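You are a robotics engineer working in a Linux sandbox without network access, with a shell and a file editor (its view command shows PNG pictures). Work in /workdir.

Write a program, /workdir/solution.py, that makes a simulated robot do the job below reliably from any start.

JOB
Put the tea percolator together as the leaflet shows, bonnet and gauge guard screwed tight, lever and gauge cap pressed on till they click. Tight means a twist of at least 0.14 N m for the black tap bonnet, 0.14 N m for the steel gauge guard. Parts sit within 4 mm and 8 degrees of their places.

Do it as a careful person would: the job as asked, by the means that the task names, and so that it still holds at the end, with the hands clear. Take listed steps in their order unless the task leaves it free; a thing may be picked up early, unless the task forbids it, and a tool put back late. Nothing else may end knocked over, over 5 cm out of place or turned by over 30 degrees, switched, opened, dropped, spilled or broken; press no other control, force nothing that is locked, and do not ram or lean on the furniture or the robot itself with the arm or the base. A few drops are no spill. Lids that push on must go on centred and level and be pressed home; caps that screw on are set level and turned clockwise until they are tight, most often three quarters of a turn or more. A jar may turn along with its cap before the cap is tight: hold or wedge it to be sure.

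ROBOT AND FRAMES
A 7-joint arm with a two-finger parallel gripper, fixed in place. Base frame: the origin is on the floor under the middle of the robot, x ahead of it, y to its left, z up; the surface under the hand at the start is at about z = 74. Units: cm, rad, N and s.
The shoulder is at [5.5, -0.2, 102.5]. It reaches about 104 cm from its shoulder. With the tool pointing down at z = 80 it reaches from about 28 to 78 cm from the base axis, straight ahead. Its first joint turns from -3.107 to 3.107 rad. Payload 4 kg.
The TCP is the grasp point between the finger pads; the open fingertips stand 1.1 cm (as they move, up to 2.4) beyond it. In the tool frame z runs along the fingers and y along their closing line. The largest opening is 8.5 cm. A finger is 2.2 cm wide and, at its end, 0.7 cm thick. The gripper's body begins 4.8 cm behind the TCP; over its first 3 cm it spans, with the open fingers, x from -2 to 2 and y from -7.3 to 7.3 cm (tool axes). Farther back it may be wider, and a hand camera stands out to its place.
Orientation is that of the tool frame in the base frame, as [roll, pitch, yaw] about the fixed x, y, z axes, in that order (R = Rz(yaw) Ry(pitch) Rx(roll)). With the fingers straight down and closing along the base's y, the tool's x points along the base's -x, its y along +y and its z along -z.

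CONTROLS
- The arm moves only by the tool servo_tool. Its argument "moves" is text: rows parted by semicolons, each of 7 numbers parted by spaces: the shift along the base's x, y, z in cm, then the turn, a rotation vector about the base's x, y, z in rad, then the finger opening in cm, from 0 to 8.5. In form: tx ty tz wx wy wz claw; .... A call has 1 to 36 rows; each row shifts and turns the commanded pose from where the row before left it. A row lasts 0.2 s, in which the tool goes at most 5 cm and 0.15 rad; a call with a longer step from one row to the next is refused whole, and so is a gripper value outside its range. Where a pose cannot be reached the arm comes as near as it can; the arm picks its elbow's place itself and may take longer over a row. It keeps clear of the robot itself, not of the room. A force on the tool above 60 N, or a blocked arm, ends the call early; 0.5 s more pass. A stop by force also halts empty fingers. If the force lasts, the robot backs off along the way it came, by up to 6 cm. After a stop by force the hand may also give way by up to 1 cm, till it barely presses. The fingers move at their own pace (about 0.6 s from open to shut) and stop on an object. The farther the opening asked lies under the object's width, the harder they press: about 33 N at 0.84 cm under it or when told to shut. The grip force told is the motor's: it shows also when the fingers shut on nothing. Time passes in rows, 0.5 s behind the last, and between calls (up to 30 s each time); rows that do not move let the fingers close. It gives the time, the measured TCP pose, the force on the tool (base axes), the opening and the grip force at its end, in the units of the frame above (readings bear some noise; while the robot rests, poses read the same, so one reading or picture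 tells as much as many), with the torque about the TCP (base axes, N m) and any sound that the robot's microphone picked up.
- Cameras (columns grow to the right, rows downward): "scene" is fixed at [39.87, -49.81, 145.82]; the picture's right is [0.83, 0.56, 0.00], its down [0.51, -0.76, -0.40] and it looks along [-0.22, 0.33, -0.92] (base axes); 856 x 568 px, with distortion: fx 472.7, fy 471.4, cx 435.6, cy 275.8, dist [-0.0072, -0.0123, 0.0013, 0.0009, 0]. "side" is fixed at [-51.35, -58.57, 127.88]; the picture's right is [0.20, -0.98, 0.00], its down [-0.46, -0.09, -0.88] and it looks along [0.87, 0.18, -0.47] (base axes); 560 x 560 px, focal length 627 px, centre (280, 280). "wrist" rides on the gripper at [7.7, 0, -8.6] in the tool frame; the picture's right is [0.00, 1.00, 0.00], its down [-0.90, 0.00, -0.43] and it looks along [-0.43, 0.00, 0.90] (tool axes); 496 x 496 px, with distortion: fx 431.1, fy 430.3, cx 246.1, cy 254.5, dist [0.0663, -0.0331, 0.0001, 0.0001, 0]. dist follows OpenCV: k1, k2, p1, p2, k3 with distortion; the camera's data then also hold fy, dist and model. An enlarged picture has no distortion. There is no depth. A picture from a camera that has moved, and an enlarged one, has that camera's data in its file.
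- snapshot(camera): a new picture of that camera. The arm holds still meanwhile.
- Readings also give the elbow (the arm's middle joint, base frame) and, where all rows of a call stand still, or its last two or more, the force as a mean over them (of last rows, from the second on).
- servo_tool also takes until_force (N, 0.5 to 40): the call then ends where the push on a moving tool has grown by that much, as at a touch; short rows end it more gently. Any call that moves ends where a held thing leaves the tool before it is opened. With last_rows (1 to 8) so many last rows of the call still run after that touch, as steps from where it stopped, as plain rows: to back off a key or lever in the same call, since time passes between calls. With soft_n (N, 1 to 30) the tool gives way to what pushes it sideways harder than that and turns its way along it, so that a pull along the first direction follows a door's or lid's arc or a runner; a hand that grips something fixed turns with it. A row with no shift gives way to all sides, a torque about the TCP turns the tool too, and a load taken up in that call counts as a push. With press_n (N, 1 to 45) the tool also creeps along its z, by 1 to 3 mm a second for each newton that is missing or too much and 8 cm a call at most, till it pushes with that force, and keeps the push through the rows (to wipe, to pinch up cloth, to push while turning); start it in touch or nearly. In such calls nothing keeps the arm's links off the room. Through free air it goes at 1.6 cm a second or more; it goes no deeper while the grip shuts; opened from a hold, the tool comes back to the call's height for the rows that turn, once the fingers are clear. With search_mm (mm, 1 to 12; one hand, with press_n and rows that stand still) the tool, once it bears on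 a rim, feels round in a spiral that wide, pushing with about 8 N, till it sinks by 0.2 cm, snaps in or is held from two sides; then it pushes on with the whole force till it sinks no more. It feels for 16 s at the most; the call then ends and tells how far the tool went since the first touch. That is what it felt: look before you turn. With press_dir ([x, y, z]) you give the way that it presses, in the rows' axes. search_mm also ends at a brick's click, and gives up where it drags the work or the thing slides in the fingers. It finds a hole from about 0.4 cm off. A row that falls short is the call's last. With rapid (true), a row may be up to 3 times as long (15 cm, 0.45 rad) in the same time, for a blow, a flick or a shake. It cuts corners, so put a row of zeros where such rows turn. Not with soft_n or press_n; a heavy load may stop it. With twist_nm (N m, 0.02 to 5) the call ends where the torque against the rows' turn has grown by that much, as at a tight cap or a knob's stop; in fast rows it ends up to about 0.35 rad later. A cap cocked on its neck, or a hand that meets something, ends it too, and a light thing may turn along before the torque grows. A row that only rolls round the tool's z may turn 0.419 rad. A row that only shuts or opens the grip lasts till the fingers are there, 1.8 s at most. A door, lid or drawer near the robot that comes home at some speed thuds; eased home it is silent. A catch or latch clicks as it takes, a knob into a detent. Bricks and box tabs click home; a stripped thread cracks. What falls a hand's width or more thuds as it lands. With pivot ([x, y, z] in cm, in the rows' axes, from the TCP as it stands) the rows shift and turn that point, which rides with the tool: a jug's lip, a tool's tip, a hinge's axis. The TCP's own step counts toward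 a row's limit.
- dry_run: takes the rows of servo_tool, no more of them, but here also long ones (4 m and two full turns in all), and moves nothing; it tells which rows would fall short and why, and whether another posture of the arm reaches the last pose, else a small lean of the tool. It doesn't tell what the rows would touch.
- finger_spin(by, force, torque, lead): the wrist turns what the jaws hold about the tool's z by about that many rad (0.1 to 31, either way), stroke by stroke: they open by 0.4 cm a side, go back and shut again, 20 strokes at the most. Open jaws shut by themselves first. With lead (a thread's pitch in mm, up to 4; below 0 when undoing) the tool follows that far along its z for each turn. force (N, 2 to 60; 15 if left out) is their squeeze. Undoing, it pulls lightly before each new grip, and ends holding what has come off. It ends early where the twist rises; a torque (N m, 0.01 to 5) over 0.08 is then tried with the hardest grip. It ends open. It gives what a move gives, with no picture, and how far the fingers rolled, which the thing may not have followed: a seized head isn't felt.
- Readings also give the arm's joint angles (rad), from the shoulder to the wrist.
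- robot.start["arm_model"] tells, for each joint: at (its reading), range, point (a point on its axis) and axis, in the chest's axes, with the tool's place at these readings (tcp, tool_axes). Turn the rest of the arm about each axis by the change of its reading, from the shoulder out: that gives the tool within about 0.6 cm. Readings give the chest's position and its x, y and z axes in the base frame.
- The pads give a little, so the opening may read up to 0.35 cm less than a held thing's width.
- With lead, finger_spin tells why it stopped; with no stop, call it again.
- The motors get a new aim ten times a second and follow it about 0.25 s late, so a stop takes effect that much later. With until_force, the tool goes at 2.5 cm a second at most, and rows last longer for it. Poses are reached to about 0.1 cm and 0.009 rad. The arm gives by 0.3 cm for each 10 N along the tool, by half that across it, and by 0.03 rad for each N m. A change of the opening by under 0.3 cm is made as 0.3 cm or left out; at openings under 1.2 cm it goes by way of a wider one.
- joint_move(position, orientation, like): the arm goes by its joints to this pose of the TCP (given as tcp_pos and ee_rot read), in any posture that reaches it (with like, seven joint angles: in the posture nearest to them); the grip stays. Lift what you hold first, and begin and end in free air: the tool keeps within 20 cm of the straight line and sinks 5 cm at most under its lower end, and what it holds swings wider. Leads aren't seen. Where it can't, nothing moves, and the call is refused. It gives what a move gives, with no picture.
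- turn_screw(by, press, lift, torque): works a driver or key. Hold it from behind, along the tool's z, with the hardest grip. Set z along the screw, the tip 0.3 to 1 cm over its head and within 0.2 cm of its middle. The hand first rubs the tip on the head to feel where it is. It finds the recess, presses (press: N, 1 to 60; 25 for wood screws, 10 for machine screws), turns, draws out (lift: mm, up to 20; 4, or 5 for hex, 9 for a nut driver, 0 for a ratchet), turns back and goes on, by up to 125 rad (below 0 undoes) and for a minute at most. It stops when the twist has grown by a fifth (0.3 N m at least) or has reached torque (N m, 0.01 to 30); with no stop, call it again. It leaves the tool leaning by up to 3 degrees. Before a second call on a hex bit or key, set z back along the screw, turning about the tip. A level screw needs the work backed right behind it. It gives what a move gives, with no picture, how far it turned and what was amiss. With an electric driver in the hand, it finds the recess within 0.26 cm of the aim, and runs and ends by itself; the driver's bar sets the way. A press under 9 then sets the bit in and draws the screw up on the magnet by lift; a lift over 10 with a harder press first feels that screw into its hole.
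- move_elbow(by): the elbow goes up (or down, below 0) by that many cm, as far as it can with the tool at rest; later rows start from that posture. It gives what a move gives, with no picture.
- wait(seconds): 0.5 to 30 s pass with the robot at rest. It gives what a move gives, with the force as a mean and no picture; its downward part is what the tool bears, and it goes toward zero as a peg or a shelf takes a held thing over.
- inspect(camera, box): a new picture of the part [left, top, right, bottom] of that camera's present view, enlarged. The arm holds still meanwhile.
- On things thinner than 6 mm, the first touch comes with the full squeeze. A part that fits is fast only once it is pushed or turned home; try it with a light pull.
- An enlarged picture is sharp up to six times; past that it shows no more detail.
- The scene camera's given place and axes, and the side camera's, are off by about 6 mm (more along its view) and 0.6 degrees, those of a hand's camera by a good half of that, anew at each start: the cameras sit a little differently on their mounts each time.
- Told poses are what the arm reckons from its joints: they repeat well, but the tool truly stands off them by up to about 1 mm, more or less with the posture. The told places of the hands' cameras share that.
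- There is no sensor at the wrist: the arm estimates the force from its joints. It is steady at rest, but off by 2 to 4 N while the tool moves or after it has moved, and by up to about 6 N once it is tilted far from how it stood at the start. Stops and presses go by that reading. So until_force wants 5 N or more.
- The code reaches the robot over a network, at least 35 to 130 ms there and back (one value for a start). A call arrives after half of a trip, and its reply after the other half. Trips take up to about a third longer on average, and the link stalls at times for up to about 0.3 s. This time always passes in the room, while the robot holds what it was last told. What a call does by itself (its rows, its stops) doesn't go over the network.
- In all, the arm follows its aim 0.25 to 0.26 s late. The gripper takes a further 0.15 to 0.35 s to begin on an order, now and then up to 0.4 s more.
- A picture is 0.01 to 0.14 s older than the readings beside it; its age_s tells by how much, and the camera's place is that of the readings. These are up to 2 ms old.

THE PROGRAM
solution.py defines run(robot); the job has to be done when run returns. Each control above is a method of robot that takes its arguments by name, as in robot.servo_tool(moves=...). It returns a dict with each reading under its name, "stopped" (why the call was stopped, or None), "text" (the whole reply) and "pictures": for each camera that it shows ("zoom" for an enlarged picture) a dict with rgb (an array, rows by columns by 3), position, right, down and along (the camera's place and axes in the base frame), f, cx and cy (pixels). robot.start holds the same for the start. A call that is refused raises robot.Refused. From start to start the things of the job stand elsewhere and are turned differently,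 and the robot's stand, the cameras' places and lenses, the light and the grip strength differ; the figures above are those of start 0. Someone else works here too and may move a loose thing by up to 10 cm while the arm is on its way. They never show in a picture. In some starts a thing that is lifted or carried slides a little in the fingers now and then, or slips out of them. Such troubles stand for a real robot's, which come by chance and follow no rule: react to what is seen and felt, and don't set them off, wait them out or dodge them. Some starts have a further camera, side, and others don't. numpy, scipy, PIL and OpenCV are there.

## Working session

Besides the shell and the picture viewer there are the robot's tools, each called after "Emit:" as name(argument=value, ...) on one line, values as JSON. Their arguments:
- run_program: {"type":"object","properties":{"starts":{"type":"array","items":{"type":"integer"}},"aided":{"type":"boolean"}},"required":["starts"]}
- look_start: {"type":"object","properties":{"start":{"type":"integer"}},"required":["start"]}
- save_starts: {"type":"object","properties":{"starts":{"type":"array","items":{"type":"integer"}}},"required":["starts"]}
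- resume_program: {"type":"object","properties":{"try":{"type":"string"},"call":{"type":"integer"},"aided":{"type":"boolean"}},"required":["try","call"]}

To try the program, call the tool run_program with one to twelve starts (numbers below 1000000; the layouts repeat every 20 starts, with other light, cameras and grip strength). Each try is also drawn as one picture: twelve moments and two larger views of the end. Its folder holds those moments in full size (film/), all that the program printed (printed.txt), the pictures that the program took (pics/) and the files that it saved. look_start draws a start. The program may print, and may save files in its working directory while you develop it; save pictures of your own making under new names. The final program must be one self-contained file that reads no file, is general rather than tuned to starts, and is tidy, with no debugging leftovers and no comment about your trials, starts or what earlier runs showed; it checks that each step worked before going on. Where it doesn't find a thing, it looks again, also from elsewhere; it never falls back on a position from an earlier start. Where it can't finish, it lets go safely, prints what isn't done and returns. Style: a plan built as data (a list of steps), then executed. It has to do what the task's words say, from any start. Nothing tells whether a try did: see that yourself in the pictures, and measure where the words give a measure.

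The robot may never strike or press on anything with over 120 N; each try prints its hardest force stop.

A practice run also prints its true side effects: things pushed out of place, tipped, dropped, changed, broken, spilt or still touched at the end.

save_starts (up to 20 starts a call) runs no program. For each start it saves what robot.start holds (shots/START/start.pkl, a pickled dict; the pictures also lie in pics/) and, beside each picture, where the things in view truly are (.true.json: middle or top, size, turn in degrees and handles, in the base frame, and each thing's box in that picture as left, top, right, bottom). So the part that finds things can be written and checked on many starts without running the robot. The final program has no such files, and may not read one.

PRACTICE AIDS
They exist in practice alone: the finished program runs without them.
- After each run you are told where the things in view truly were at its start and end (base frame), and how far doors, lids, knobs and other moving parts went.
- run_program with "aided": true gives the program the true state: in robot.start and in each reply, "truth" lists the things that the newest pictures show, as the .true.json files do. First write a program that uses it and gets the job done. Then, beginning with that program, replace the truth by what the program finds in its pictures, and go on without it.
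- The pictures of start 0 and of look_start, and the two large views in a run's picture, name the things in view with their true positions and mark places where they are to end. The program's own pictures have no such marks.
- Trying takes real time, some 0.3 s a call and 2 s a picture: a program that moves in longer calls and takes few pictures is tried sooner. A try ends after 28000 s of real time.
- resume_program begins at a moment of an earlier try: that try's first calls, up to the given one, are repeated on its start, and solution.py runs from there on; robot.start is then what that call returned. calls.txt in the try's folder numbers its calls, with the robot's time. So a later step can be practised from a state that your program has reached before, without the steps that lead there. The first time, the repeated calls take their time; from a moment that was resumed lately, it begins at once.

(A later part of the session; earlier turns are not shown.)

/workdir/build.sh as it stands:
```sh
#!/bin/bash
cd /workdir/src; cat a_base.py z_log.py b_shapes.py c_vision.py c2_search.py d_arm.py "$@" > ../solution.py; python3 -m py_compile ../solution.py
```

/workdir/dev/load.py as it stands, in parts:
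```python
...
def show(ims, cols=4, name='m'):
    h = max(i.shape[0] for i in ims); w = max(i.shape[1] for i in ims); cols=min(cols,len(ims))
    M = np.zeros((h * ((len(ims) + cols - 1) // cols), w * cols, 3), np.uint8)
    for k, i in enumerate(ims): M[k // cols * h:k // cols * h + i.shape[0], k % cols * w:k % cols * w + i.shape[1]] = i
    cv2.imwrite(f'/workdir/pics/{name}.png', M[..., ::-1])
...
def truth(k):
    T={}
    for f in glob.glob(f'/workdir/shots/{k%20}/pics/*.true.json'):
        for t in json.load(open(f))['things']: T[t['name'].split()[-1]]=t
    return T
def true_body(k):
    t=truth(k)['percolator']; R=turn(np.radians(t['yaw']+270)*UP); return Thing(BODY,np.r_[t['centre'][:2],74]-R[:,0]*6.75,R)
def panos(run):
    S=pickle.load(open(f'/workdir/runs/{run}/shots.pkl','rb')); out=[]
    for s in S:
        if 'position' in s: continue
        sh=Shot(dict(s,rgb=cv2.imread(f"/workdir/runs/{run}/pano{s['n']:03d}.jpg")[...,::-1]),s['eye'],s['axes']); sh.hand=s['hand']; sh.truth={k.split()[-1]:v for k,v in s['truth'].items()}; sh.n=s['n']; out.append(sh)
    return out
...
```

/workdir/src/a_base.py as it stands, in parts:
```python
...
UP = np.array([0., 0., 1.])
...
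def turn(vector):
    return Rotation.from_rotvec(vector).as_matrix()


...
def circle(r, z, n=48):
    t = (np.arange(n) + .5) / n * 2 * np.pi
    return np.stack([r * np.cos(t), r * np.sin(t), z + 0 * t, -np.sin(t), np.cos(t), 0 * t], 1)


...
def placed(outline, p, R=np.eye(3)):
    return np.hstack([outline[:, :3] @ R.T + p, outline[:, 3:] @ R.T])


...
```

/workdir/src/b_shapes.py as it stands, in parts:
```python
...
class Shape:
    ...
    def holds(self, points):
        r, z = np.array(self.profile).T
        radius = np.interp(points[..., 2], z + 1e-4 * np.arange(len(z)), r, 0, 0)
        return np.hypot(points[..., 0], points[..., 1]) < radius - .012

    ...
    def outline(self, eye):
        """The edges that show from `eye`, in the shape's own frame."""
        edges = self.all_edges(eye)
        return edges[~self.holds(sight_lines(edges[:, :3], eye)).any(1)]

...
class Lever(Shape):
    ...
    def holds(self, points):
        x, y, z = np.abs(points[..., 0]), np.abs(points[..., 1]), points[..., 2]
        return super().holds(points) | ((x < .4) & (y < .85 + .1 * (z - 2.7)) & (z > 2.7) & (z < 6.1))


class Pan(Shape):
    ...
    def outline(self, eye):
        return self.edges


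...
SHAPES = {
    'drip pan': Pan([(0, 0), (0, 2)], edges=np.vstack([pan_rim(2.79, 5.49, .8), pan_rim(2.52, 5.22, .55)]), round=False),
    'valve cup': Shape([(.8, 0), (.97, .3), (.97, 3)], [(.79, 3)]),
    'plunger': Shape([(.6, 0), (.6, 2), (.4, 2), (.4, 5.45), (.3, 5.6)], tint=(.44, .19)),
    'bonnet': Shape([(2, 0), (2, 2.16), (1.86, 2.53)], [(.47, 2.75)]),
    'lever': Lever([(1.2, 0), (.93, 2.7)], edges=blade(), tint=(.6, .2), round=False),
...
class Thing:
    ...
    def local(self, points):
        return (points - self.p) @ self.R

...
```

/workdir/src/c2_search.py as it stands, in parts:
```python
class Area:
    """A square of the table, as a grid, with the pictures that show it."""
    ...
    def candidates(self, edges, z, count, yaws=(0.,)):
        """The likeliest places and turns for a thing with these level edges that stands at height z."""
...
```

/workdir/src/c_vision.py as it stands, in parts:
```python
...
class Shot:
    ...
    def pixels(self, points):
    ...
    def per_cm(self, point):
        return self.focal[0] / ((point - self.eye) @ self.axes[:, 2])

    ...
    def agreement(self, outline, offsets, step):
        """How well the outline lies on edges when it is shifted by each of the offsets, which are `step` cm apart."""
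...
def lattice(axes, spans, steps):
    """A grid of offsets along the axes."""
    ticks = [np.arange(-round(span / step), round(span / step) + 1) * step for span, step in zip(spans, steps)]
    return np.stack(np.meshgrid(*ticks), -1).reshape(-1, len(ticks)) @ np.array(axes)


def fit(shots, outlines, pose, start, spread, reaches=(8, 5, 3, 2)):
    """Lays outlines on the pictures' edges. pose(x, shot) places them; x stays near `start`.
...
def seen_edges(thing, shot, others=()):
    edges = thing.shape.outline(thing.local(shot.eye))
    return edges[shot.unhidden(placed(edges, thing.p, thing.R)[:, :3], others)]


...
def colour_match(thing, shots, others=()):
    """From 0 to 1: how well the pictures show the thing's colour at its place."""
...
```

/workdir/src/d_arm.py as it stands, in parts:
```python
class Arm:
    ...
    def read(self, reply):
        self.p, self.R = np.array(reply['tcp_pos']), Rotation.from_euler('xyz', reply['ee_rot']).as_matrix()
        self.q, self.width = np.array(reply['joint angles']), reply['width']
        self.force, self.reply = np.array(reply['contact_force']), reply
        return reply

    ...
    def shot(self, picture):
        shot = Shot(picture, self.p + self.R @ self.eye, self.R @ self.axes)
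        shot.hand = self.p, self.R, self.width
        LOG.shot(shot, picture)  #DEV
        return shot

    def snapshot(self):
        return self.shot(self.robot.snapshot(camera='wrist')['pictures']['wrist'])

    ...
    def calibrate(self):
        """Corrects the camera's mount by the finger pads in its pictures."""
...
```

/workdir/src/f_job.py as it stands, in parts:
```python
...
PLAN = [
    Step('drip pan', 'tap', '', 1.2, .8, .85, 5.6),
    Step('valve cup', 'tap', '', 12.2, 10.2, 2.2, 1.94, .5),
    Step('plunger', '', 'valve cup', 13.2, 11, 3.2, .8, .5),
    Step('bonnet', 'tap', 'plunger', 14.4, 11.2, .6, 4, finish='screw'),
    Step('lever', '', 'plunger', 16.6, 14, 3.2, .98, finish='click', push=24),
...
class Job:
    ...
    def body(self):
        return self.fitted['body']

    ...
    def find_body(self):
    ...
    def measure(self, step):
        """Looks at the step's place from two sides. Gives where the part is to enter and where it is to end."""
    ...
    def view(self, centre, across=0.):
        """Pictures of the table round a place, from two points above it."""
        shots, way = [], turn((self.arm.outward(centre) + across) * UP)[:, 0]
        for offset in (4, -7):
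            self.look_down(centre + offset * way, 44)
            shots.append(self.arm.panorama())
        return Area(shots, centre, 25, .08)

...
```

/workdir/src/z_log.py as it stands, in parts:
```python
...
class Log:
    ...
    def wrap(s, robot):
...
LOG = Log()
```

Emit:
run_program(starts=[1,6,10,13], aided=true)

```text
start 1: the program ran to its end; ended at 353 s after 246 calls; force stops 0; side effects: pot lid on the floor; picture: runs/028_start1/film.png
truly, at the start (base frame, cm): tea percolator middle [39.5, 9.0, 85.2], turned -90.0 degrees; white valve cup middle [54.5, -9.0, 75.9], turned -90.0 degrees; brass plunger middle [29.5, -10.0, 77.2], turned -90.0 degrees; orange gauge seal middle [54.2, -29.3, 75.2], turned -90.0 degrees; clear gauge tube middle [29.5, -16.0, 78.7], turned -90.0 degrees; steel riser stem middle [29.8, -27.0, 80.8], turned -90.0 degrees; steel tea basket middle [52.5, 44.0, 76.4], turned -90.0 degrees; steel basket cover middle [52.5, 30.0, 75.7], turned -90.0 degrees; percolator lid middle [35.0, 37.0, 76.8], turned -90.0 degrees; grey drip pan middle [44.0, -13.5, 75.4], turned -90.0 degrees; black tap bonnet middle [54.0, -16.5, 75.8], turned -90.0 degrees; red tap lever middle [54.2, -23.0, 77.5], turned -90.0 degrees; steel gauge guard middle [37.5, -22.5, 78.9], turned -90.0 degrees; blue gauge cap middle [37.5, -29.2, 75.9], turned -90.0 degrees; teal parts tray middle [42.0, 37.0, 74.7], turned -90.0 degrees
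truly, at the end (base frame, cm): tea percolator middle [39.5, 9.0, 85.2], turned -90.0 degrees; white valve cup middle [49.4, -13.7, 75.9], turned -84.0 degrees; brass plunger middle [29.5, -10.0, 77.2], turned -84.0 degrees; orange gauge seal middle [54.1, -29.3, 75.2], turned -88.0 degrees; clear gauge tube middle [33.0, -3.6, 75.7], turned -3.0 degrees; steel riser stem middle [29.7, -27.0, 80.8], turned -91.0 degrees; steel tea basket middle [51.3, 43.0, 76.4], turned -90.0 degrees; steel basket cover middle [52.5, 30.0, 75.7], turned -90.0 degrees; percolator lid middle [1.6, 62.4, 2.4], turned -151.0 degrees; grey drip pan middle [44.0, -14.5, 75.4], turned -92.0 degrees; black tap bonnet middle [53.3, -2.4, 75.4], turned 105.0 degrees; red tap lever middle [54.1, -22.9, 77.5], turned -98.0 degrees; steel gauge guard middle [37.4, -22.4, 78.9], turned -90.0 degrees; blue gauge cap middle [37.2, -27.8, 75.9], turned -90.0 degrees; teal parts tray middle [42.0, 37.0, 74.7], turned -90.0 degrees
ip pan f 0.7 h 20 went [ 0. -1.] z 1.4 tilt 0 age 0 []
valve cup it is not between the fingers
lunger f 0.9 h 24 went [ 0. -0.] z 3.2 tilt 0 age 0 ['heard: thud']
bonnet f 1.3 h 26 went [7. 7.] z 1.4 tilt 180 age 0 ['heard: thud']
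lever f 0.8 h 22 went [ 0. -0.] z 3.5 tilt 0 age 0 ['heard: thud']
seal f 0.8 h 22 went [ 0. -0.] z 1.2 tilt 0 age 0 ['heard: thud']
guard f 0.6 h 17 went [ 0. -0.] z 4.9 tilt 0 age 0 ['heard: thud']
tube f 1.4 h 26 went [1. 2.] z 1.7 tilt 106 age 0 ['heard: thud']
cap f 1.0 h 26 went [-0.  0.] z 1.9 tilt 0 age 0 ['heard: thud']
stem f 0.8 h 22 went [0. 0.] z 6.8 tilt 0 age 0 ['heard: thud']
basket f 0.8 h 22 went [-0.  0.] z 2.4 tilt 0 age 0 ['heard: thud']
cover f 0.5 h 16 went [0. 0.] z 1.7 tilt 0 age 0 ['heard: thud']
lid f 0.4 h 12 went [-33.  26.] z -71.6 tilt 0 age 0 ['heard: thud, thud']

start 6: the program ran to its end; ended at 358 s after 257 calls; force stops 0; side effects: none; picture: runs/028_start6/film.png
truly, at the start (base frame, cm): tea percolator middle [39.5, -1.0, 85.2], turned -90.0 degrees; white valve cup middle [54.5, -19.0, 75.9], turned -90.0 degrees; brass plunger middle [29.5, -20.0, 77.2], turned -90.0 degrees; orange gauge seal middle [54.2, -39.3, 75.2], turned -90.0 degrees; clear gauge tube middle [29.5, -26.0, 78.7], turned -90.0 degrees; steel riser stem middle [29.8, -37.0, 80.8], turned -90.0 degrees; steel tea basket middle [52.8, 33.4, 76.4], turned -90.0 degrees; steel basket cover middle [54.1, 21.1, 75.7], turned -150.0 degrees; percolator lid middle [35.3, 26.2, 76.8], turned -90.0 degrees; grey drip pan middle [44.0, -23.5, 75.4], turned -90.0 degrees; black tap bonnet middle [54.0, -26.5, 75.8], turned -90.0 degrees; red tap lever middle [54.2, -33.0, 77.5], turned -90.0 degrees; steel gauge guard middle [37.5, -32.5, 78.9], turned -90.0 degrees; blue gauge cap middle [37.5, -39.2, 75.9], turned -90.0 degrees; teal parts tray middle [42.3, 26.3, 74.7], turned -90.0 degrees; leaflet middle [84.9, 30.7, 87.3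], turned -89.0 degrees
truly, at the end (base frame, cm): tea percolator middle [39.5, -1.0, 85.2], turned -90.0 degrees; white valve cup middle [54.4, -18.8, 75.9], turned -90.0 degrees; brass plunger middle [36.7, -12.6, 75.3], turned -160.0 degrees; orange gauge seal middle [48.1, -27.5, 75.2], turned -90.0 degrees; clear gauge tube middle [29.6, -26.1, 78.7], turned -89.0 degrees; steel riser stem middle [29.7, -37.0, 80.8], turned -90.0 degrees; steel tea basket middle [52.8, 33.5, 76.4], turned -81.0 degrees; steel basket cover middle [54.0, 21.1, 75.7], turned -145.0 degrees; percolator lid middle [35.2, 26.2, 76.8], turned -91.0 degrees; grey drip pan middle [44.0, -23.9, 75.4], turned -91.0 degrees; black tap bonnet middle [53.8, -26.4, 75.8], turned -90.0 degrees; red tap lever middle [52.5, -33.2, 75.6], turned -152.0 degrees; steel gauge guard middle [37.4, -32.4, 78.9], turned -89.0 degrees; blue gauge cap middle [37.4, -39.2, 75.9], turned -90.0 degrees; teal parts tray middle [42.3, 26.3, 74.7], turned -90.0 degrees
ip pan f 0.4 h 13 went [ 0. -1.] z 1.4 tilt 0 age 0 []
ve cup f 1.0 h 26 went [-0.  0.] z 1.9 tilt 0 age 0 ['heard: thud']
lunger f 1.3 h 26 went [ 8. -1.] z 1.3 tilt 75 age 0 ['heard: thud']
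bonnet f 0.5 h 15 went [-0. -0.] z 1.8 tilt 0 age 0 ['heard: thud']
lever f 1.0 h 26 went [ 1. -4.] z 1.6 tilt 87 age 0 ['heard: thud']
seal f 1.3 h 26 went [-0.  0.] z 1.2 tilt 0 age 0 ['heard: thud']
guard f 0.4 h 13 went [-0. -0.] z 4.9 tilt 0 age 0 ['heard: thud']
tube f 0.3 h 10 went [ 0. -0.] z 4.7 tilt 0 age 0 []
cap f 0.9 h 25 went [-0. -0.] z 1.9 tilt 0 age 0 ['heard: thud']
stem f 0.3 h 10 went [-0. -0.] z 6.8 tilt 0 age 0 ['heard: thud']
basket f 0.5 h 13 went [0. 0.] z 2.4 tilt 0 age 0 ['heard: thud']
cover f 0.9 h 24 went [ 0. -0.] z 1.7 tilt 0 age 0 ['heard: thud']
lid f 0.9 h 23 went [ 0. -0.] z 2.8 tilt 0 age 0 ['heard: thud']

start 10: the program ran to its end; ended at 363 s after 257 calls; force stops 0; side effects: none; picture: runs/028_start10/film.png
truly, at the start (base frame, cm): tea percolator middle [37.8, -25.1, 85.2], turned -135.0 degrees; white valve cup middle [35.9, -48.4, 75.9], turned -134.0 degrees; brass plunger middle [17.2, -31.8, 77.2], turned -134.0 degrees; orange gauge seal middle [21.7, -62.9, 75.2], turned -134.0 degrees; clear gauge tube middle [13.0, -36.2, 78.7], turned -134.0 degrees; steel riser stem middle [5.6, -44.3, 80.8], turned -134.0 degrees; steel tea basket middle [69.7, -6.9, 76.4], turned 48.0 degrees; steel basket cover middle [62.1, -19.8, 75.7], turned 91.0 degrees; percolator lid middle [55.4, -2.0, 76.8], turned -132.0 degrees; grey drip pan middle [25.2, -44.4, 75.4], turned -134.0 degrees; black tap bonnet middle [30.4, -53.5, 75.8], turned -134.0 degrees; red tap lever middle [26.0, -58.3, 77.5], turned -134.0 degrees; steel gauge guard middle [14.3, -46.4, 78.9], turned -134.0 degrees; blue gauge cap middle [9.7, -51.2, 75.9], turned -134.0 degrees; teal parts tray middle [20.0, -47.0, 75.1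], turned -134.0 degrees
truly, at the end (base frame, cm): tea percolator middle [37.8, -25.1, 85.2], turned -135.0 degrees; white valve cup middle [42.4, -40.6, 74.9], turned 22.0 degrees; brass plunger middle [22.7, -20.7, 74.6], turned -176.0 degrees; orange gauge seal middle [23.6, -53.8, 75.2], turned -123.0 degrees; clear gauge tube middle [13.0, -36.3, 78.7], turned -134.0 degrees; steel riser stem middle [11.7, -41.7, 75.9], turned -50.0 degrees; steel tea basket middle [68.0, -6.5, 76.4], turned 56.0 degrees; steel basket cover middle [62.1, -19.6, 75.7], turned 84.0 degrees; percolator lid middle [55.5, -1.9, 76.8], turned -124.0 degrees; grey drip pan middle [23.8, -45.2, 75.4], turned -143.0 degrees; black tap bonnet middle [36.8, -45.1, 76.4], turned -29.0 degrees; red tap lever middle [26.4, -51.5, 77.5], turned -135.0 degrees; steel gauge guard middle [14.4, -46.3, 78.9], turned -132.0 degrees; blue gauge cap middle [21.8, -32.5, 75.7], turned 103.0 degrees; teal parts tray middle [60.6, -6.6, 74.7], turned -132.0 degrees
ip pan f 1.0 h 19 went [-1. -1.] z 1.4 tilt 0 age 0 []
ve cup f 1.4 h 26 went [ 5. -6.] z 0.9 tilt 90 age 0 ['heard: thud, thud']
lunger f 1.4 h 26 went [-0.  5.] z 0.6 tilt 94 age 0 ['heard: thud']
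bonnet f 1.3 h 26 went [ 6. -2.] z 2.4 tilt 156 age 0 ['heard: thud']
lever f 1.1 h 26 went [-1. -2.] z 3.5 tilt 0 age 0 ['heard: thud']
seal f 1.1 h 26 went [0. 0.] z 1.2 tilt 0 age 0 ['heard: thud']
guard f 0.4 h 14 went [ 0. -0.] z 4.9 tilt 0 age 0 ['heard: thud']
tube f 0.2 h 8 went [-0. -0.] z 4.7 tilt 0 age 0 []
cap f 1.2 h 26 went [ 7. 12.] z 1.7 tilt 96 age 0 ['heard: thud, thud']
stem f 1.4 h 26 went [-8. -3.] z 1.9 tilt 99 age 0 ['heard: thud']
basket f 0.9 h 25 went [0. 0.] z 2.4 tilt 0 age 0 ['heard: thud']
cover f 0.8 h 22 went [0. 0.] z 1.7 tilt 0 age 0 ['heard: thud']
lid f 0.7 h 16 went [ 0. -0.] z 2.8 tilt 0 age 0 []

start 13: the program ran to its end; ended at 366 s after 259 calls; force stops 0; side effects: none; picture: runs/028_start13/film.png
truly, at the start (base frame, cm): tea percolator middle [36.0, -37.0, 85.2], turned -132.0 degrees; white valve cup middle [32.2, -59.0, 75.9], turned -135.0 degrees; brass plunger middle [13.8, -42.1, 77.2], turned -135.0 degrees; orange gauge seal middle [17.6, -73.2, 75.2], turned -135.0 degrees; clear gauge tube middle [9.5, -46.3, 78.7], turned -135.0 degrees; steel riser stem middle [2.0, -54.3, 80.8], turned -135.0 degrees; steel tea basket middle [68.7, -17.0, 76.4], turned 38.0 degrees; steel basket cover middle [57.7, -30.5, 75.7], turned -150.0 degrees; percolator lid middle [50.9, -12.7, 76.8], turned -135.0 degrees; grey drip pan middle [21.6, -54.8, 75.4], turned -135.0 degrees; black tap bonnet middle [26.5, -64.0, 75.8], turned -135.0 degrees; red tap lever middle [22.1, -68.7, 77.5], turned -135.0 degrees; steel gauge guard middle [10.6, -56.6, 78.9], turned -135.0 degrees; blue gauge cap middle [5.9, -61.3, 75.9], turned -135.0 degrees; teal parts tray middle [55.9, -17.7, 74.7], turned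 -135.0 degrees
truly, at the end (base frame, cm): tea percolator middle [36.0, -37.0, 85.2], turned -132.0 degrees; white valve cup middle [31.9, -58.7, 75.9], turned -135.0 degrees; brass plunger middle [13.9, -42.1, 77.2], turned -134.0 degrees; orange gauge seal middle [18.5, -52.3, 75.0], turned -176.0 degrees; clear gauge tube middle [22.3, -37.1, 74.6], turned -94.0 degrees; steel riser stem middle [10.4, -41.0, 76.7], turned -141.0 degrees; steel tea basket middle [65.2, -16.4, 76.4], turned 41.0 degrees; steel basket cover middle [57.6, -30.7, 75.7], turned -149.0 degrees; percolator lid middle [50.8, -12.9, 76.8], turned -137.0 degrees; grey drip pan middle [22.0, -54.3, 75.4], turned -135.0 degrees; black tap bonnet middle [25.4, -60.3, 75.8], turned -132.0 degrees; red tap lever middle [22.1, -57.3, 77.3], turned -178.0 degrees; steel gauge guard middle [10.7, -56.7, 78.9], turned -135.0 degrees; blue gauge cap middle [7.4, -49.7, 75.9], turned 107.0 degrees; teal parts tray middle [55.9, -17.7, 74.7], turned -135.0 degrees
ip pan f 0.7 h 19 went [1. 1.] z 1.4 tilt 0 age 0 []
ve cup f 0.2 h 9 went [ 0. -0.] z 1.9 tilt 0 age 0 ['heard: thud']
lunger f 0.3 h 11 went [0. 0.] z 3.2 tilt 0 age 0 ['heard: thud']
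bonnet f 1.0 h 25 went [ 0. -0.] z 1.8 tilt 0 age 0 ['heard: thud']
lever f 1.1 h 26 went [ 0. -5.] z 3.3 tilt 91 age 0 ['heard: thud']
seal f 1.3 h 26 went [-4.  3.] z 1.0 tilt 90 age 0 ['heard: thud']
guard f 0.4 h 13 went [ 0. -0.] z 4.9 tilt 0 age 0 ['heard: thud']
tube f 1.3 h 26 went [5. 5.] z 0.6 tilt 90 age 0 ['heard: thud']
cap f 1.1 h 26 went [-4.  6.] z 1.9 tilt 180 age 0 ['heard: thud']
stem f 1.4 h 26 went [-5.  9.] z 2.7 tilt 91 age 0 ['heard: thud']
basket f 0.9 h 24 went [-0.  0.] z 2.4 tilt 0 age 0 ['heard: thud']
cover f 0.7 h 20 went [0. 0.] z 1.7 tilt 0 age 0 ['heard: thud']
lid f 0.8 h 21 went [ 0. -0.] z 2.8 tilt 0 age 0 ['heard: thud']
```

```bash
cd /workdir; for s in 1 6 10 13; do tail -1 runs/028_start$s/calls.txt | cut -c1-100; done; cat > src/e_views.py <<'E'


def run(robot):
    robot = LOG.wrap(robot)
    job = Job(robot); arm = job.arm
    arm.calibrate(); job.find_body(); job.measure(PLAN[0])
    robot.snapshot(camera='scene')
    for centre in [job.body.p + job.body.R @ (x, y, 0) for x, y in ((4, 28), (4, -28), (16, 12), (16, -12), (-4, 18), (-4, -18))]:
        P = [np.array(t['centre']) for t in LOG.truth.values() if t.get('tilt', 0) > 20]
        if any(np.linalg.norm((p - centre)[:2]) < 16 for p in P): job.view(centre)
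    print([(k, t['centre'], t['tilt']) for k, t in LOG.truth.items() if t.get('tilt', 0) > 5])
    print([t for t in LOG.truth.values() if t.get('tilt', 0) > 20][:1])
E
./build.sh f_job.py e_views.py
```

```text
246 352.8 s snapshot
257 357.9 s snapshot
257 363.2 s snapshot
259 366.1 s snapshot
```

Emit:
resume_program(try="runs/028_start10", call=257, aided=true)

```text
start 10: the program ran to its end; ended at 403 s after 49 calls; force stops 0; side effects: none; picture: runs/029_start10/film.png
truly, at the start (base frame, cm): tea percolator middle [37.8, -25.1, 85.2], turned -135.0 degrees; white valve cup middle [35.9, -48.4, 75.9], turned -134.0 degrees; brass plunger middle [17.2, -31.8, 77.2], turned -134.0 degrees; orange gauge seal middle [21.7, -62.9, 75.2], turned -134.0 degrees; clear gauge tube middle [13.0, -36.2, 78.7], turned -134.0 degrees; steel riser stem middle [5.6, -44.3, 80.8], turned -134.0 degrees; steel tea basket middle [69.7, -6.9, 76.4], turned 48.0 degrees; steel basket cover middle [62.1, -19.8, 75.7], turned 91.0 degrees; percolator lid middle [55.4, -2.0, 76.8], turned -132.0 degrees; grey drip pan middle [25.2, -44.4, 75.4], turned -134.0 degrees; black tap bonnet middle [30.4, -53.5, 75.8], turned -134.0 degrees; red tap lever middle [26.0, -58.3, 77.5], turned -134.0 degrees; steel gauge guard middle [14.3, -46.4, 78.9], turned -134.0 degrees; blue gauge cap middle [9.7, -51.2, 75.9], turned -134.0 degrees; teal parts tray middle [20.0, -47.0, 75.1], turned -134.0 degrees
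truly, at the end (base frame, cm): tea percolator middle [37.8, -25.1, 85.2], turned -135.0 degrees; white valve cup middle [42.4, -40.6, 74.9], turned 22.0 degrees; brass plunger middle [22.7, -20.7, 74.6], turned -176.0 degrees; orange gauge seal middle [23.6, -53.8, 75.2], turned -123.0 degrees; clear gauge tube middle [13.0, -36.3, 78.7], turned -134.0 degrees; steel riser stem middle [11.7, -41.7, 75.9], turned -50.0 degrees; steel tea basket middle [68.0, -6.5, 76.4], turned 56.0 degrees; steel basket cover middle [62.1, -19.6, 75.7], turned 84.0 degrees; percolator lid middle [55.5, -1.9, 76.8], turned -124.0 degrees; grey drip pan middle [23.8, -45.2, 75.4], turned -143.0 degrees; black tap bonnet middle [36.8, -45.1, 76.4], turned -29.0 degrees; red tap lever middle [26.4, -51.5, 77.5], turned -135.0 degrees; steel gauge guard middle [14.4, -46.3, 78.9], turned -132.0 degrees; blue gauge cap middle [21.8, -32.5, 75.7], turned 103.0 degrees; teal parts tray middle [20.0, -47.0, 75.1], turned -134.0 degrees
[('white valve cup', [42.4, -40.6, 74.9], 90), ('brass plunger', [22.7, -20.7, 74.6], 94), ('steel riser stem', [11.7, -41.7, 75.9], 99), ('black tap bonnet', [36.8, -45.1, 76.4], 156), ('blue gauge cap', [21.8, -32.5, 75.7], 96)]
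[{'name': 'white valve cup', 'centre': [42.4, -40.6, 74.9], 'size': [1.9, 1.9, 3.0], 'yaw': 22.0, 'tilt': 90, 'foot_top_z': [73.7, 76.1], 'n': 49}]
```

Emit:
resume_program(try="runs/028_start13", call=259, aided=true)

```text
start 13: the program ran to its end; ended at 409 s after 49 calls; force stops 0; side effects: none; picture: runs/030_start13/film.png
truly, at the start (base frame, cm): tea percolator middle [36.0, -37.0, 85.2], turned -132.0 degrees; white valve cup middle [32.2, -59.0, 75.9], turned -135.0 degrees; brass plunger middle [13.8, -42.1, 77.2], turned -135.0 degrees; orange gauge seal middle [17.6, -73.2, 75.2], turned -135.0 degrees; clear gauge tube middle [9.5, -46.3, 78.7], turned -135.0 degrees; steel riser stem middle [2.0, -54.3, 80.8], turned -135.0 degrees; steel tea basket middle [68.7, -17.0, 76.4], turned 38.0 degrees; steel basket cover middle [57.7, -30.5, 75.7], turned -150.0 degrees; percolator lid middle [50.9, -12.7, 76.8], turned -135.0 degrees; grey drip pan middle [21.6, -54.8, 75.4], turned -135.0 degrees; black tap bonnet middle [26.5, -64.0, 75.8], turned -135.0 degrees; red tap lever middle [22.1, -68.7, 77.5], turned -135.0 degrees; steel gauge guard middle [10.6, -56.6, 78.9], turned -135.0 degrees; blue gauge cap middle [5.9, -61.3, 75.9], turned -135.0 degrees; teal parts tray middle [55.9, -17.7, 74.7], turned -135.0 degrees
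truly, at the end (base frame, cm): tea percolator middle [36.0, -37.0, 85.2], turned -132.0 degrees; white valve cup middle [31.9, -58.7, 75.9], turned -135.0 degrees; brass plunger middle [13.9, -42.1, 77.2], turned -134.0 degrees; orange gauge seal middle [18.5, -52.3, 75.0], turned -176.0 degrees; clear gauge tube middle [22.3, -37.1, 74.6], turned -94.0 degrees; steel riser stem middle [10.4, -41.0, 76.7], turned -141.0 degrees; steel tea basket middle [65.2, -16.4, 76.4], turned 41.0 degrees; steel basket cover middle [57.6, -30.7, 75.7], turned -149.0 degrees; percolator lid middle [50.8, -12.9, 76.8], turned -137.0 degrees; grey drip pan middle [22.0, -54.3, 75.4], turned -135.0 degrees; black tap bonnet middle [25.4, -60.3, 75.8], turned -132.0 degrees; red tap lever middle [22.1, -57.3, 77.3], turned -178.0 degrees; steel gauge guard middle [10.7, -56.7, 78.9], turned -135.0 degrees; blue gauge cap middle [7.4, -49.7, 75.9], turned 107.0 degrees; teal parts tray middle [16.3, -57.3, 75.1], turned -135.0 degrees
[('orange gauge seal', [18.5, -52.3, 75.0], 90), ('clear gauge tube', [22.3, -37.1, 74.6], 90), ('steel riser stem', [10.4, -41.0, 76.7], 91), ('red tap lever', [22.1, -57.3, 77.3], 91), ('blue gauge cap', [7.4, -49.7, 75.9], 180)]
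[{'name': 'orange gauge seal', 'centre': [18.5, -52.3, 75.0], 'size': [1.2, 1.2, 1.6], 'yaw': -176.0, 'tilt': 90, 'foot_top_z': [74.2, 75.7], 'n': 49}]
```

Emit:
resume_program(try="runs/028_start6", call=257, aided=true)

```text
start 6: the program ran to its end; ended at 396 s after 49 calls; force stops 0; side effects: none; picture: runs/031_start6/film.png
truly, at the start (base frame, cm): tea percolator middle [39.5, -1.0, 85.2], turned -90.0 degrees; white valve cup middle [54.5, -19.0, 75.9], turned -90.0 degrees; brass plunger middle [29.5, -20.0, 77.2], turned -90.0 degrees; orange gauge seal middle [54.2, -39.3, 75.2], turned -90.0 degrees; clear gauge tube middle [29.5, -26.0, 78.7], turned -90.0 degrees; steel riser stem middle [29.8, -37.0, 80.8], turned -90.0 degrees; steel tea basket middle [52.8, 33.4, 76.4], turned -90.0 degrees; steel basket cover middle [54.1, 21.1, 75.7], turned -150.0 degrees; percolator lid middle [35.3, 26.2, 76.8], turned -90.0 degrees; grey drip pan middle [44.0, -23.5, 75.4], turned -90.0 degrees; black tap bonnet middle [54.0, -26.5, 75.8], turned -90.0 degrees; red tap lever middle [54.2, -33.0, 77.5], turned -90.0 degrees; steel gauge guard middle [37.5, -32.5, 78.9], turned -90.0 degrees; blue gauge cap middle [37.5, -39.2, 75.9], turned -90.0 degrees; teal parts tray middle [42.3, 26.3, 74.7], turned -90.0 degrees; leaflet middle [84.9, 30.7, 87.3], turned -89.0 degrees
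truly, at the end (base frame, cm): tea percolator middle [39.5, -1.0, 85.2], turned -90.0 degrees; white valve cup middle [54.4, -18.8, 75.9], turned -90.0 degrees; brass plunger middle [36.7, -12.6, 75.3], turned -160.0 degrees; orange gauge seal middle [48.1, -27.5, 75.2], turned -90.0 degrees; clear gauge tube middle [29.6, -26.1, 78.7], turned -89.0 degrees; steel riser stem middle [29.7, -37.0, 80.8], turned -90.0 degrees; steel tea basket middle [52.8, 33.5, 76.4], turned -81.0 degrees; steel basket cover middle [54.0, 21.1, 75.7], turned -145.0 degrees; percolator lid middle [35.2, 26.2, 76.8], turned -91.0 degrees; grey drip pan middle [44.0, -23.9, 75.4], turned -91.0 degrees; black tap bonnet middle [53.8, -26.4, 75.8], turned -90.0 degrees; red tap lever middle [52.5, -33.2, 75.6], turned -152.0 degrees; steel gauge guard middle [37.4, -32.4, 78.9], turned -89.0 degrees; blue gauge cap middle [37.4, -39.2, 75.9], turned -90.0 degrees; teal parts tray middle [42.0, -29.0, 75.1], turned -90.0 degrees
[('brass plunger', [36.7, -12.6, 75.3], 75), ('red tap lever', [52.5, -33.2, 75.6], 87)]
[{'name': 'brass plunger', 'centre': [36.7, -12.6, 75.3], 'size': [1.2, 1.2, 5.6], 'yaw': -160.0, 'tilt': 75, 'foot_top_z': [73.7, 76.8], 'n': 49}]
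```

Emit:
resume_program(try="runs/028_start1", call=246, aided=true)

```text
start 1: the program ran to its end; ended at 392 s after 43 calls; force stops 0; side effects: pot lid on the floor; picture: runs/032_start1/film.png
truly, at the start (base frame, cm): tea percolator middle [39.5, 9.0, 85.2], turned -90.0 degrees; white valve cup middle [54.5, -9.0, 75.9], turned -90.0 degrees; brass plunger middle [29.5, -10.0, 77.2], turned -90.0 degrees; orange gauge seal middle [54.2, -29.3, 75.2], turned -90.0 degrees; clear gauge tube middle [29.5, -16.0, 78.7], turned -90.0 degrees; steel riser stem middle [29.8, -27.0, 80.8], turned -90.0 degrees; steel tea basket middle [52.5, 44.0, 76.4], turned -90.0 degrees; steel basket cover middle [52.5, 30.0, 75.7], turned -90.0 degrees; percolator lid middle [35.0, 37.0, 76.8], turned -90.0 degrees; grey drip pan middle [44.0, -13.5, 75.4], turned -90.0 degrees; black tap bonnet middle [54.0, -16.5, 75.8], turned -90.0 degrees; red tap lever middle [54.2, -23.0, 77.5], turned -90.0 degrees; steel gauge guard middle [37.5, -22.5, 78.9], turned -90.0 degrees; blue gauge cap middle [37.5, -29.2, 75.9], turned -90.0 degrees; teal parts tray middle [42.0, 37.0, 74.7], turned -90.0 degrees
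truly, at the end (base frame, cm): tea percolator middle [39.5, 9.0, 85.2], turned -90.0 degrees; white valve cup middle [49.4, -13.7, 75.9], turned -84.0 degrees; brass plunger middle [29.5, -10.0, 77.2], turned -84.0 degrees; orange gauge seal middle [54.1, -29.3, 75.2], turned -88.0 degrees; clear gauge tube middle [33.0, -3.6, 75.7], turned -3.0 degrees; steel riser stem middle [29.7, -27.0, 80.8], turned -91.0 degrees; steel tea basket middle [51.3, 43.0, 76.4], turned -90.0 degrees; steel basket cover middle [52.5, 30.0, 75.7], turned -90.0 degrees; percolator lid middle [1.6, 62.4, 2.4], turned -151.0 degrees; grey drip pan middle [44.0, -14.5, 75.4], turned -92.0 degrees; black tap bonnet middle [53.3, -2.4, 75.4], turned 105.0 degrees; red tap lever middle [54.1, -22.9, 77.5], turned -98.0 degrees; steel gauge guard middle [37.4, -22.4, 78.9], turned -90.0 degrees; blue gauge cap middle [37.2, -27.8, 75.9], turned -90.0 degrees; teal parts tray middle [42.0, -19.0, 75.1], turned -90.0 degrees
[('clear gauge tube', [33.0, -3.6, 75.7], 106), ('black tap bonnet', [53.3, -2.4, 75.4], 180)]
[{'name': 'clear gauge tube', 'centre': [33.0, -3.6, 75.7], 'size': [1.2, 1.2, 8.6], 'yaw': -3.0, 'tilt': 106, 'foot_top_z': [73.7, 77.7], 'n': 43}]
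```

```bash
cd /workdir; cat > dev/l1.py <<'E'
exec(open('/workdir/dev/load.py').read())
CASES=[]
for run in ('029_start10','030_start13','031_start6','032_start1'):
    P=panos(run); T=P[-1].truth
    for name,t in T.items():
        if t[2] and t[2]>20 and name!='lid':
            k=min(range(0,len(P),2),key=lambda k:np.linalg.norm((P[k].eye+P[k+1].eye)[:2]/2-t[0][:2]))
            CASES.append((run,[n for n in SHAPES if n.endswith(name)][0],P[k:k+2],t,T))
    del P
def crop(shot,c,half=5.5,size=260,E=None):
    u=shot.pixels(c); r=half*shot.per_cm(np.array(c)); k=size/(2*r)
    im=cv2.warpAffine((255*(shot.rgb/255)**.7).astype(np.uint8),np.array([[k,0,size/2-k*u[0]],[0,k,size/2-k*u[1]]]),(size,size),flags=cv2.INTER_CUBIC)
    if E is not None:
        for v in (shot.pixels(E[:,:3])-u)*k+size/2:
            if np.abs(v).max()<3000: cv2.circle(im,tuple(np.round(v*8).astype(int)),6,(0,255,0),-1,cv2.LINE_AA,3)
    return im
if __name__=='__main__':
    show([crop(S[0],t[0],max(3.2,SHAPES[n].height*.6)) for r,n,S,t,T in CASES],5)
E
python3 dev/l1.py
```

```text
(no output)
```

View /workdir/pics/m.png

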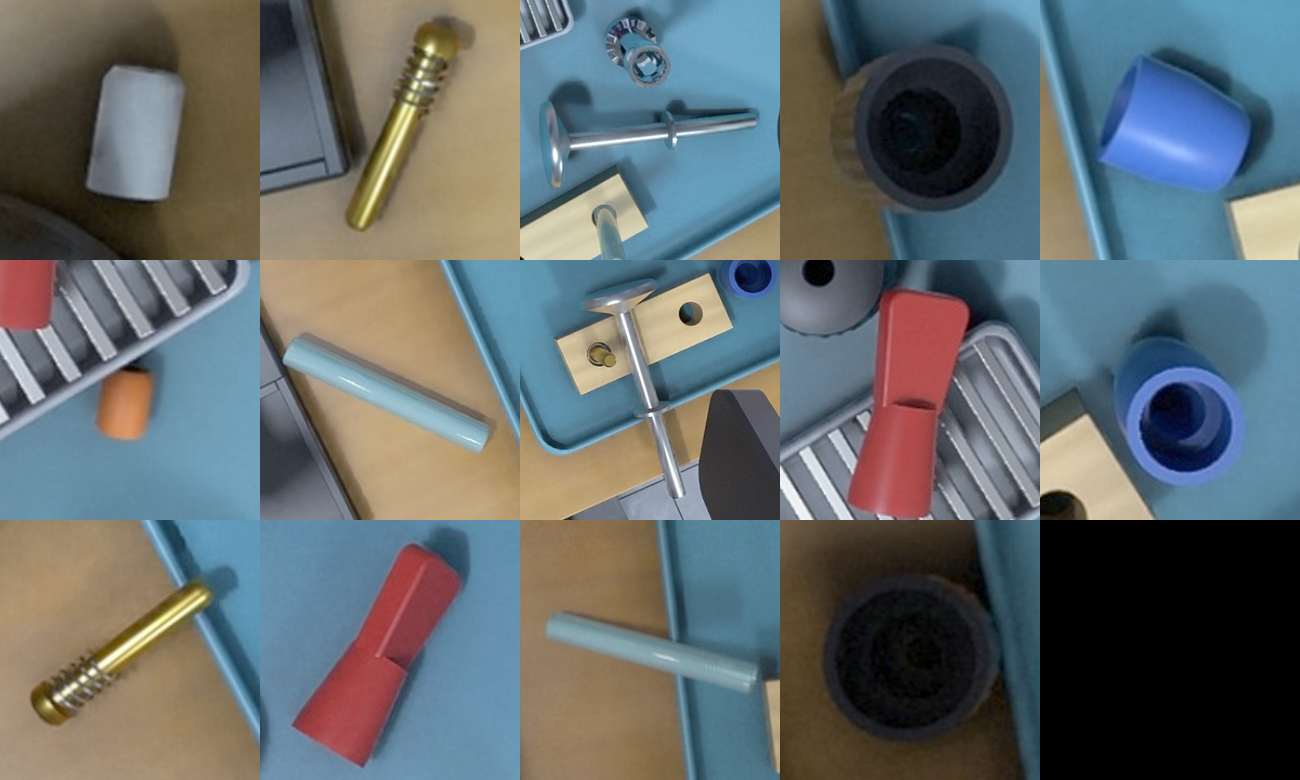

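```bash
cd /workdir; cat > dev/l2.py <<'E'
exec(open('/workdir/dev/l1.py').read().split("if __name__")[0])
def turned(thing, spin, shift=0):
    """The thing turned about its middle and shifted."""
    R = turn(spin) @ thing.R
    return Thing(thing.shape, thing.middle + shift - R[:, 2] * thing.shape.height / 2, R)

def find_free(shots, thing, span, rise, others=()):
    ray = shots[0].eye - thing.middle
    ray /= np.linalg.norm(ray)
    step = max(span / 10, 2 / shots[0].per_cm(thing.middle))
    offsets = lattice([(1, 0, 0), (0, 1, 0), ray], (span, span, rise), (step, step, 3 * step))
    level = np.cross(UP, thing.R[:, 2])
    tips = [level * a for a in np.arange(-3, 4) * .1] if level @ level > .5 else lattice(np.eye(3)[:2], (.4, .4), (.2, .2))
    best = -np.inf, thing
    for tip in tips:
        guess = turned(thing, tip)
        views = [(shot, placed(seen_edges(guess, shot, others), guess.p, guess.R)) for shot in shots]
        scores = sum((shot.agreement(edges, offsets, step) for shot, edges in views if len(edges) >= 8), np.zeros(1))
        if scores.max() - .1 * np.linalg.norm(tip) > best[0]:
            best = scores.max() - .1 * np.linalg.norm(tip), turned(guess, np.zeros(3), offsets[scores.argmax()])
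    def pose(x, _=None):
        thing = turned(best[1], best[1].R @ x[3:], x[:3])
        return thing.p, thing.R
    x, share = fit(shots, lambda x, shot: seen_edges(Thing(thing.shape, *pose(x)), shot, others), pose, np.zeros(6),
                   (.3, .3, .3, .08, .08, 1e-4 if thing.shape.round else .3), (5, 3, 2))
    return Thing(thing.shape, *pose(x)), share

def rests(shape):
    skin = shape.skin()
    def height(R): return R[2, 2] * shape.height / 2 - (skin @ R[2]).min()
    rolls = [0] if shape.round else np.arange(4) * np.pi / 4
    lying = [min((turn((0, tilt, 0)) @ turn(roll * UP) for tilt in np.radians(range(88, 102))), key=height) for roll in rolls]
    return [(R, height(R)) for R in [np.eye(3), turn((0, np.pi, 0)), *lying]]

def fallen(shape, shots, centre, half, others):
    guesses = []
    for k, shot in enumerate(shots):
        area = Area([shot], centre, half, .08)
        for R, height in rests(shape):
            lying = abs(R[2, 2]) < .5
            edges = placed(shape.outline(40 * R[2]), -R[:, 2] * shape.height / 2, R)
            edges = edges[np.abs(edges[:, 5]) < .5]
            edges[:, 2] = np.round(edges[:, 2] / 1.) * 1.
            yaws = np.arange(0, 2 * np.pi, min(.3 / np.abs(edges[:, :2]).max(), .2)) if lying or not shape.round else (0.,)
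            for p, yaw, score in area.candidates(edges, 74.3 + height, 25, yaws):
                Q = turn(yaw * UP) @ R
                thing = Thing(shape, p - Q[:, 2] * shape.height / 2, Q)
                if not any(other.shape.holds(other.local(p + np.outer((.5,), UP))).any() and other.shape.height > 3 for other in others):
                    guesses.append((score * colour_match(thing, [shot], others), k, thing))
    found = []
    for g, k, thing in sorted(guesses, key=lambda g: -g[0])[:10]:
        ray = shots[k].eye - thing.middle
        thing, share = find_free([shots[k], shots[1 - k]], turned(thing, np.zeros(3), ray / ray[2]), .4, 1.5, others)
        found.append((share * colour_match(thing, shots, others), thing, g))
    return sorted(found, key=lambda f: -f[0])

if __name__=='__main__':
  ims=[]
  for i,(run,name,S,t,T) in enumerate(CASES):
    if len(sys.argv)>1 and str(i) not in sys.argv[1:]: continue
    t0=time.time(); others=[true_body(int(run.split('start')[1]))]+[Thing(SHAPES[n],np.array(T[n.split()[-1]][0])-SHAPES[n].height/2*UP,turn(np.radians(T[n.split()[-1]][1]+90)*UP)) for n in SHAPES if n!=name and T[n.split()[-1]][2]<10]
    F=fallen(SHAPES[name],S,np.mean([s.eye for s in S],0),22,others)
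    print(i,name,t[2],'|',' '.join('%.2f(%.2f)%s'%(s,g,'*%.0f'%np.degrees(np.arccos(th.R[2,2])) if np.linalg.norm(th.middle-t[0])<1 else '') for s,th,g in F[:7]),'err',np.round(F[0][1].middle-t[0],1),round(time.time()-t0),flush=True)
    th=F[0][1]; ims.append(crop(S[0],th.middle,max(3.2,th.shape.height*.6),E=placed(seen_edges(th,S[0]),th.p,th.R)))
  show(ims,5)
E
python3 dev/l2.py
```

```text
0 valve cup 90 | 0.74(0.85)*90 0.61(0.86)*90 0.51(0.62) 0.51(0.62) 0.47(0.61) 0.40(0.68) 0.40(0.64) err [-0.1 -0.  -0.2] 10
1 plunger 94 | 0.55(0.67)*94 0.51(0.56) 0.50(0.70)*107 0.42(0.52) 0.41(0.54) 0.39(0.98) 0.34(0.65) err [-0.2 -0.  -0.4] 15
2 stem 99 | 0.53(0.55)*98 0.36(0.51) 0.36(0.49) 0.34(0.64) 0.32(0.52) 0.31(0.55) 0.31(0.63) err [-0.1 -0.   0.1] 49
3 bonnet 156 | 0.66(0.82)*147 0.58(0.75) 0.57(0.74) 0.50(0.73) 0.49(0.72) 0.48(0.75) 0.48(0.74) err [-0.1 -0.1 -0. ] 8
4 cap 96 | 0.62(0.68)*94 0.62(0.62)*94 0.59(0.63)*160 0.56(0.63) 0.53(0.46) 0.42(0.50) 0.42(0.47) err [-0.1 -0.1  0.4] 15
5 seal 90 | 0.65(0.65)*166 0.64(0.74)*161 0.62(0.79)*87 0.55(0.93)*93 0.50(0.66)*15 0.48(0.72)*15 0.39(0.58) err [0.1 0.3 0.1] 11
6 tube 90 | 0.70(0.95)*94 0.65(0.93)*88 0.62(0.71) 0.53(0.74) 0.53(0.74) 0.46(0.87) 0.44(0.75) err [ 0.   0.3 -0.4] 19
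7 stem 91 | 0.43(0.56) 0.41(0.49) 0.40(0.47) 0.37(0.54)*89 0.37(0.49) 0.36(0.45) 0.30(0.58) err [ 10.8 -11.6   5. ] 45
8 lever 91 | 0.53(0.67)*88 0.47(0.56) 0.45(0.53) 0.45(0.55)*156 0.45(0.68)*85 0.44(0.57) 0.43(0.55) err [-0.1  0.4 -0.3] 62
9 cap 180 | 0.68(0.95)*178 0.67(0.95)*179 0.63(0.66)*16 0.62(0.81)*16 0.42(0.64)*83 0.40(0.66)*118 0.38(0.58) err [-0.2  0.4 -0.4] 17
10 plunger 75 | 0.56(0.77)*80 0.53(0.52) 0.50(0.60)*88 0.47(0.97) 0.47(0.58) 0.43(0.98) 0.40(0.52) err [ 0.2  0.1 -0.4] 15
11 lever 87 | 0.75(0.64)*89 0.58(0.84)*92 0.55(0.76)*91 0.55(0.75)*91 0.55(0.79)*87 0.53(0.76)*97 0.47(0.68)*89 err [0.  0.2 0.3] 53
12 tube 106 | 0.53(0.90)*86 0.52(0.64) 0.51(0.71) 0.51(0.89)*85 0.51(0.74) 0.51(0.81) 0.42(0.85) err [ 0.1 -0.1 -0.5] 14
13 bonnet 180 | 0.84(0.84)*180 0.84(0.85)*180 0.60(0.75) 0.58(0.74) 0.57(0.74) 0.56(0.74) 0.55(0.73) err [-0.1 -0.1  0.3] 7
```

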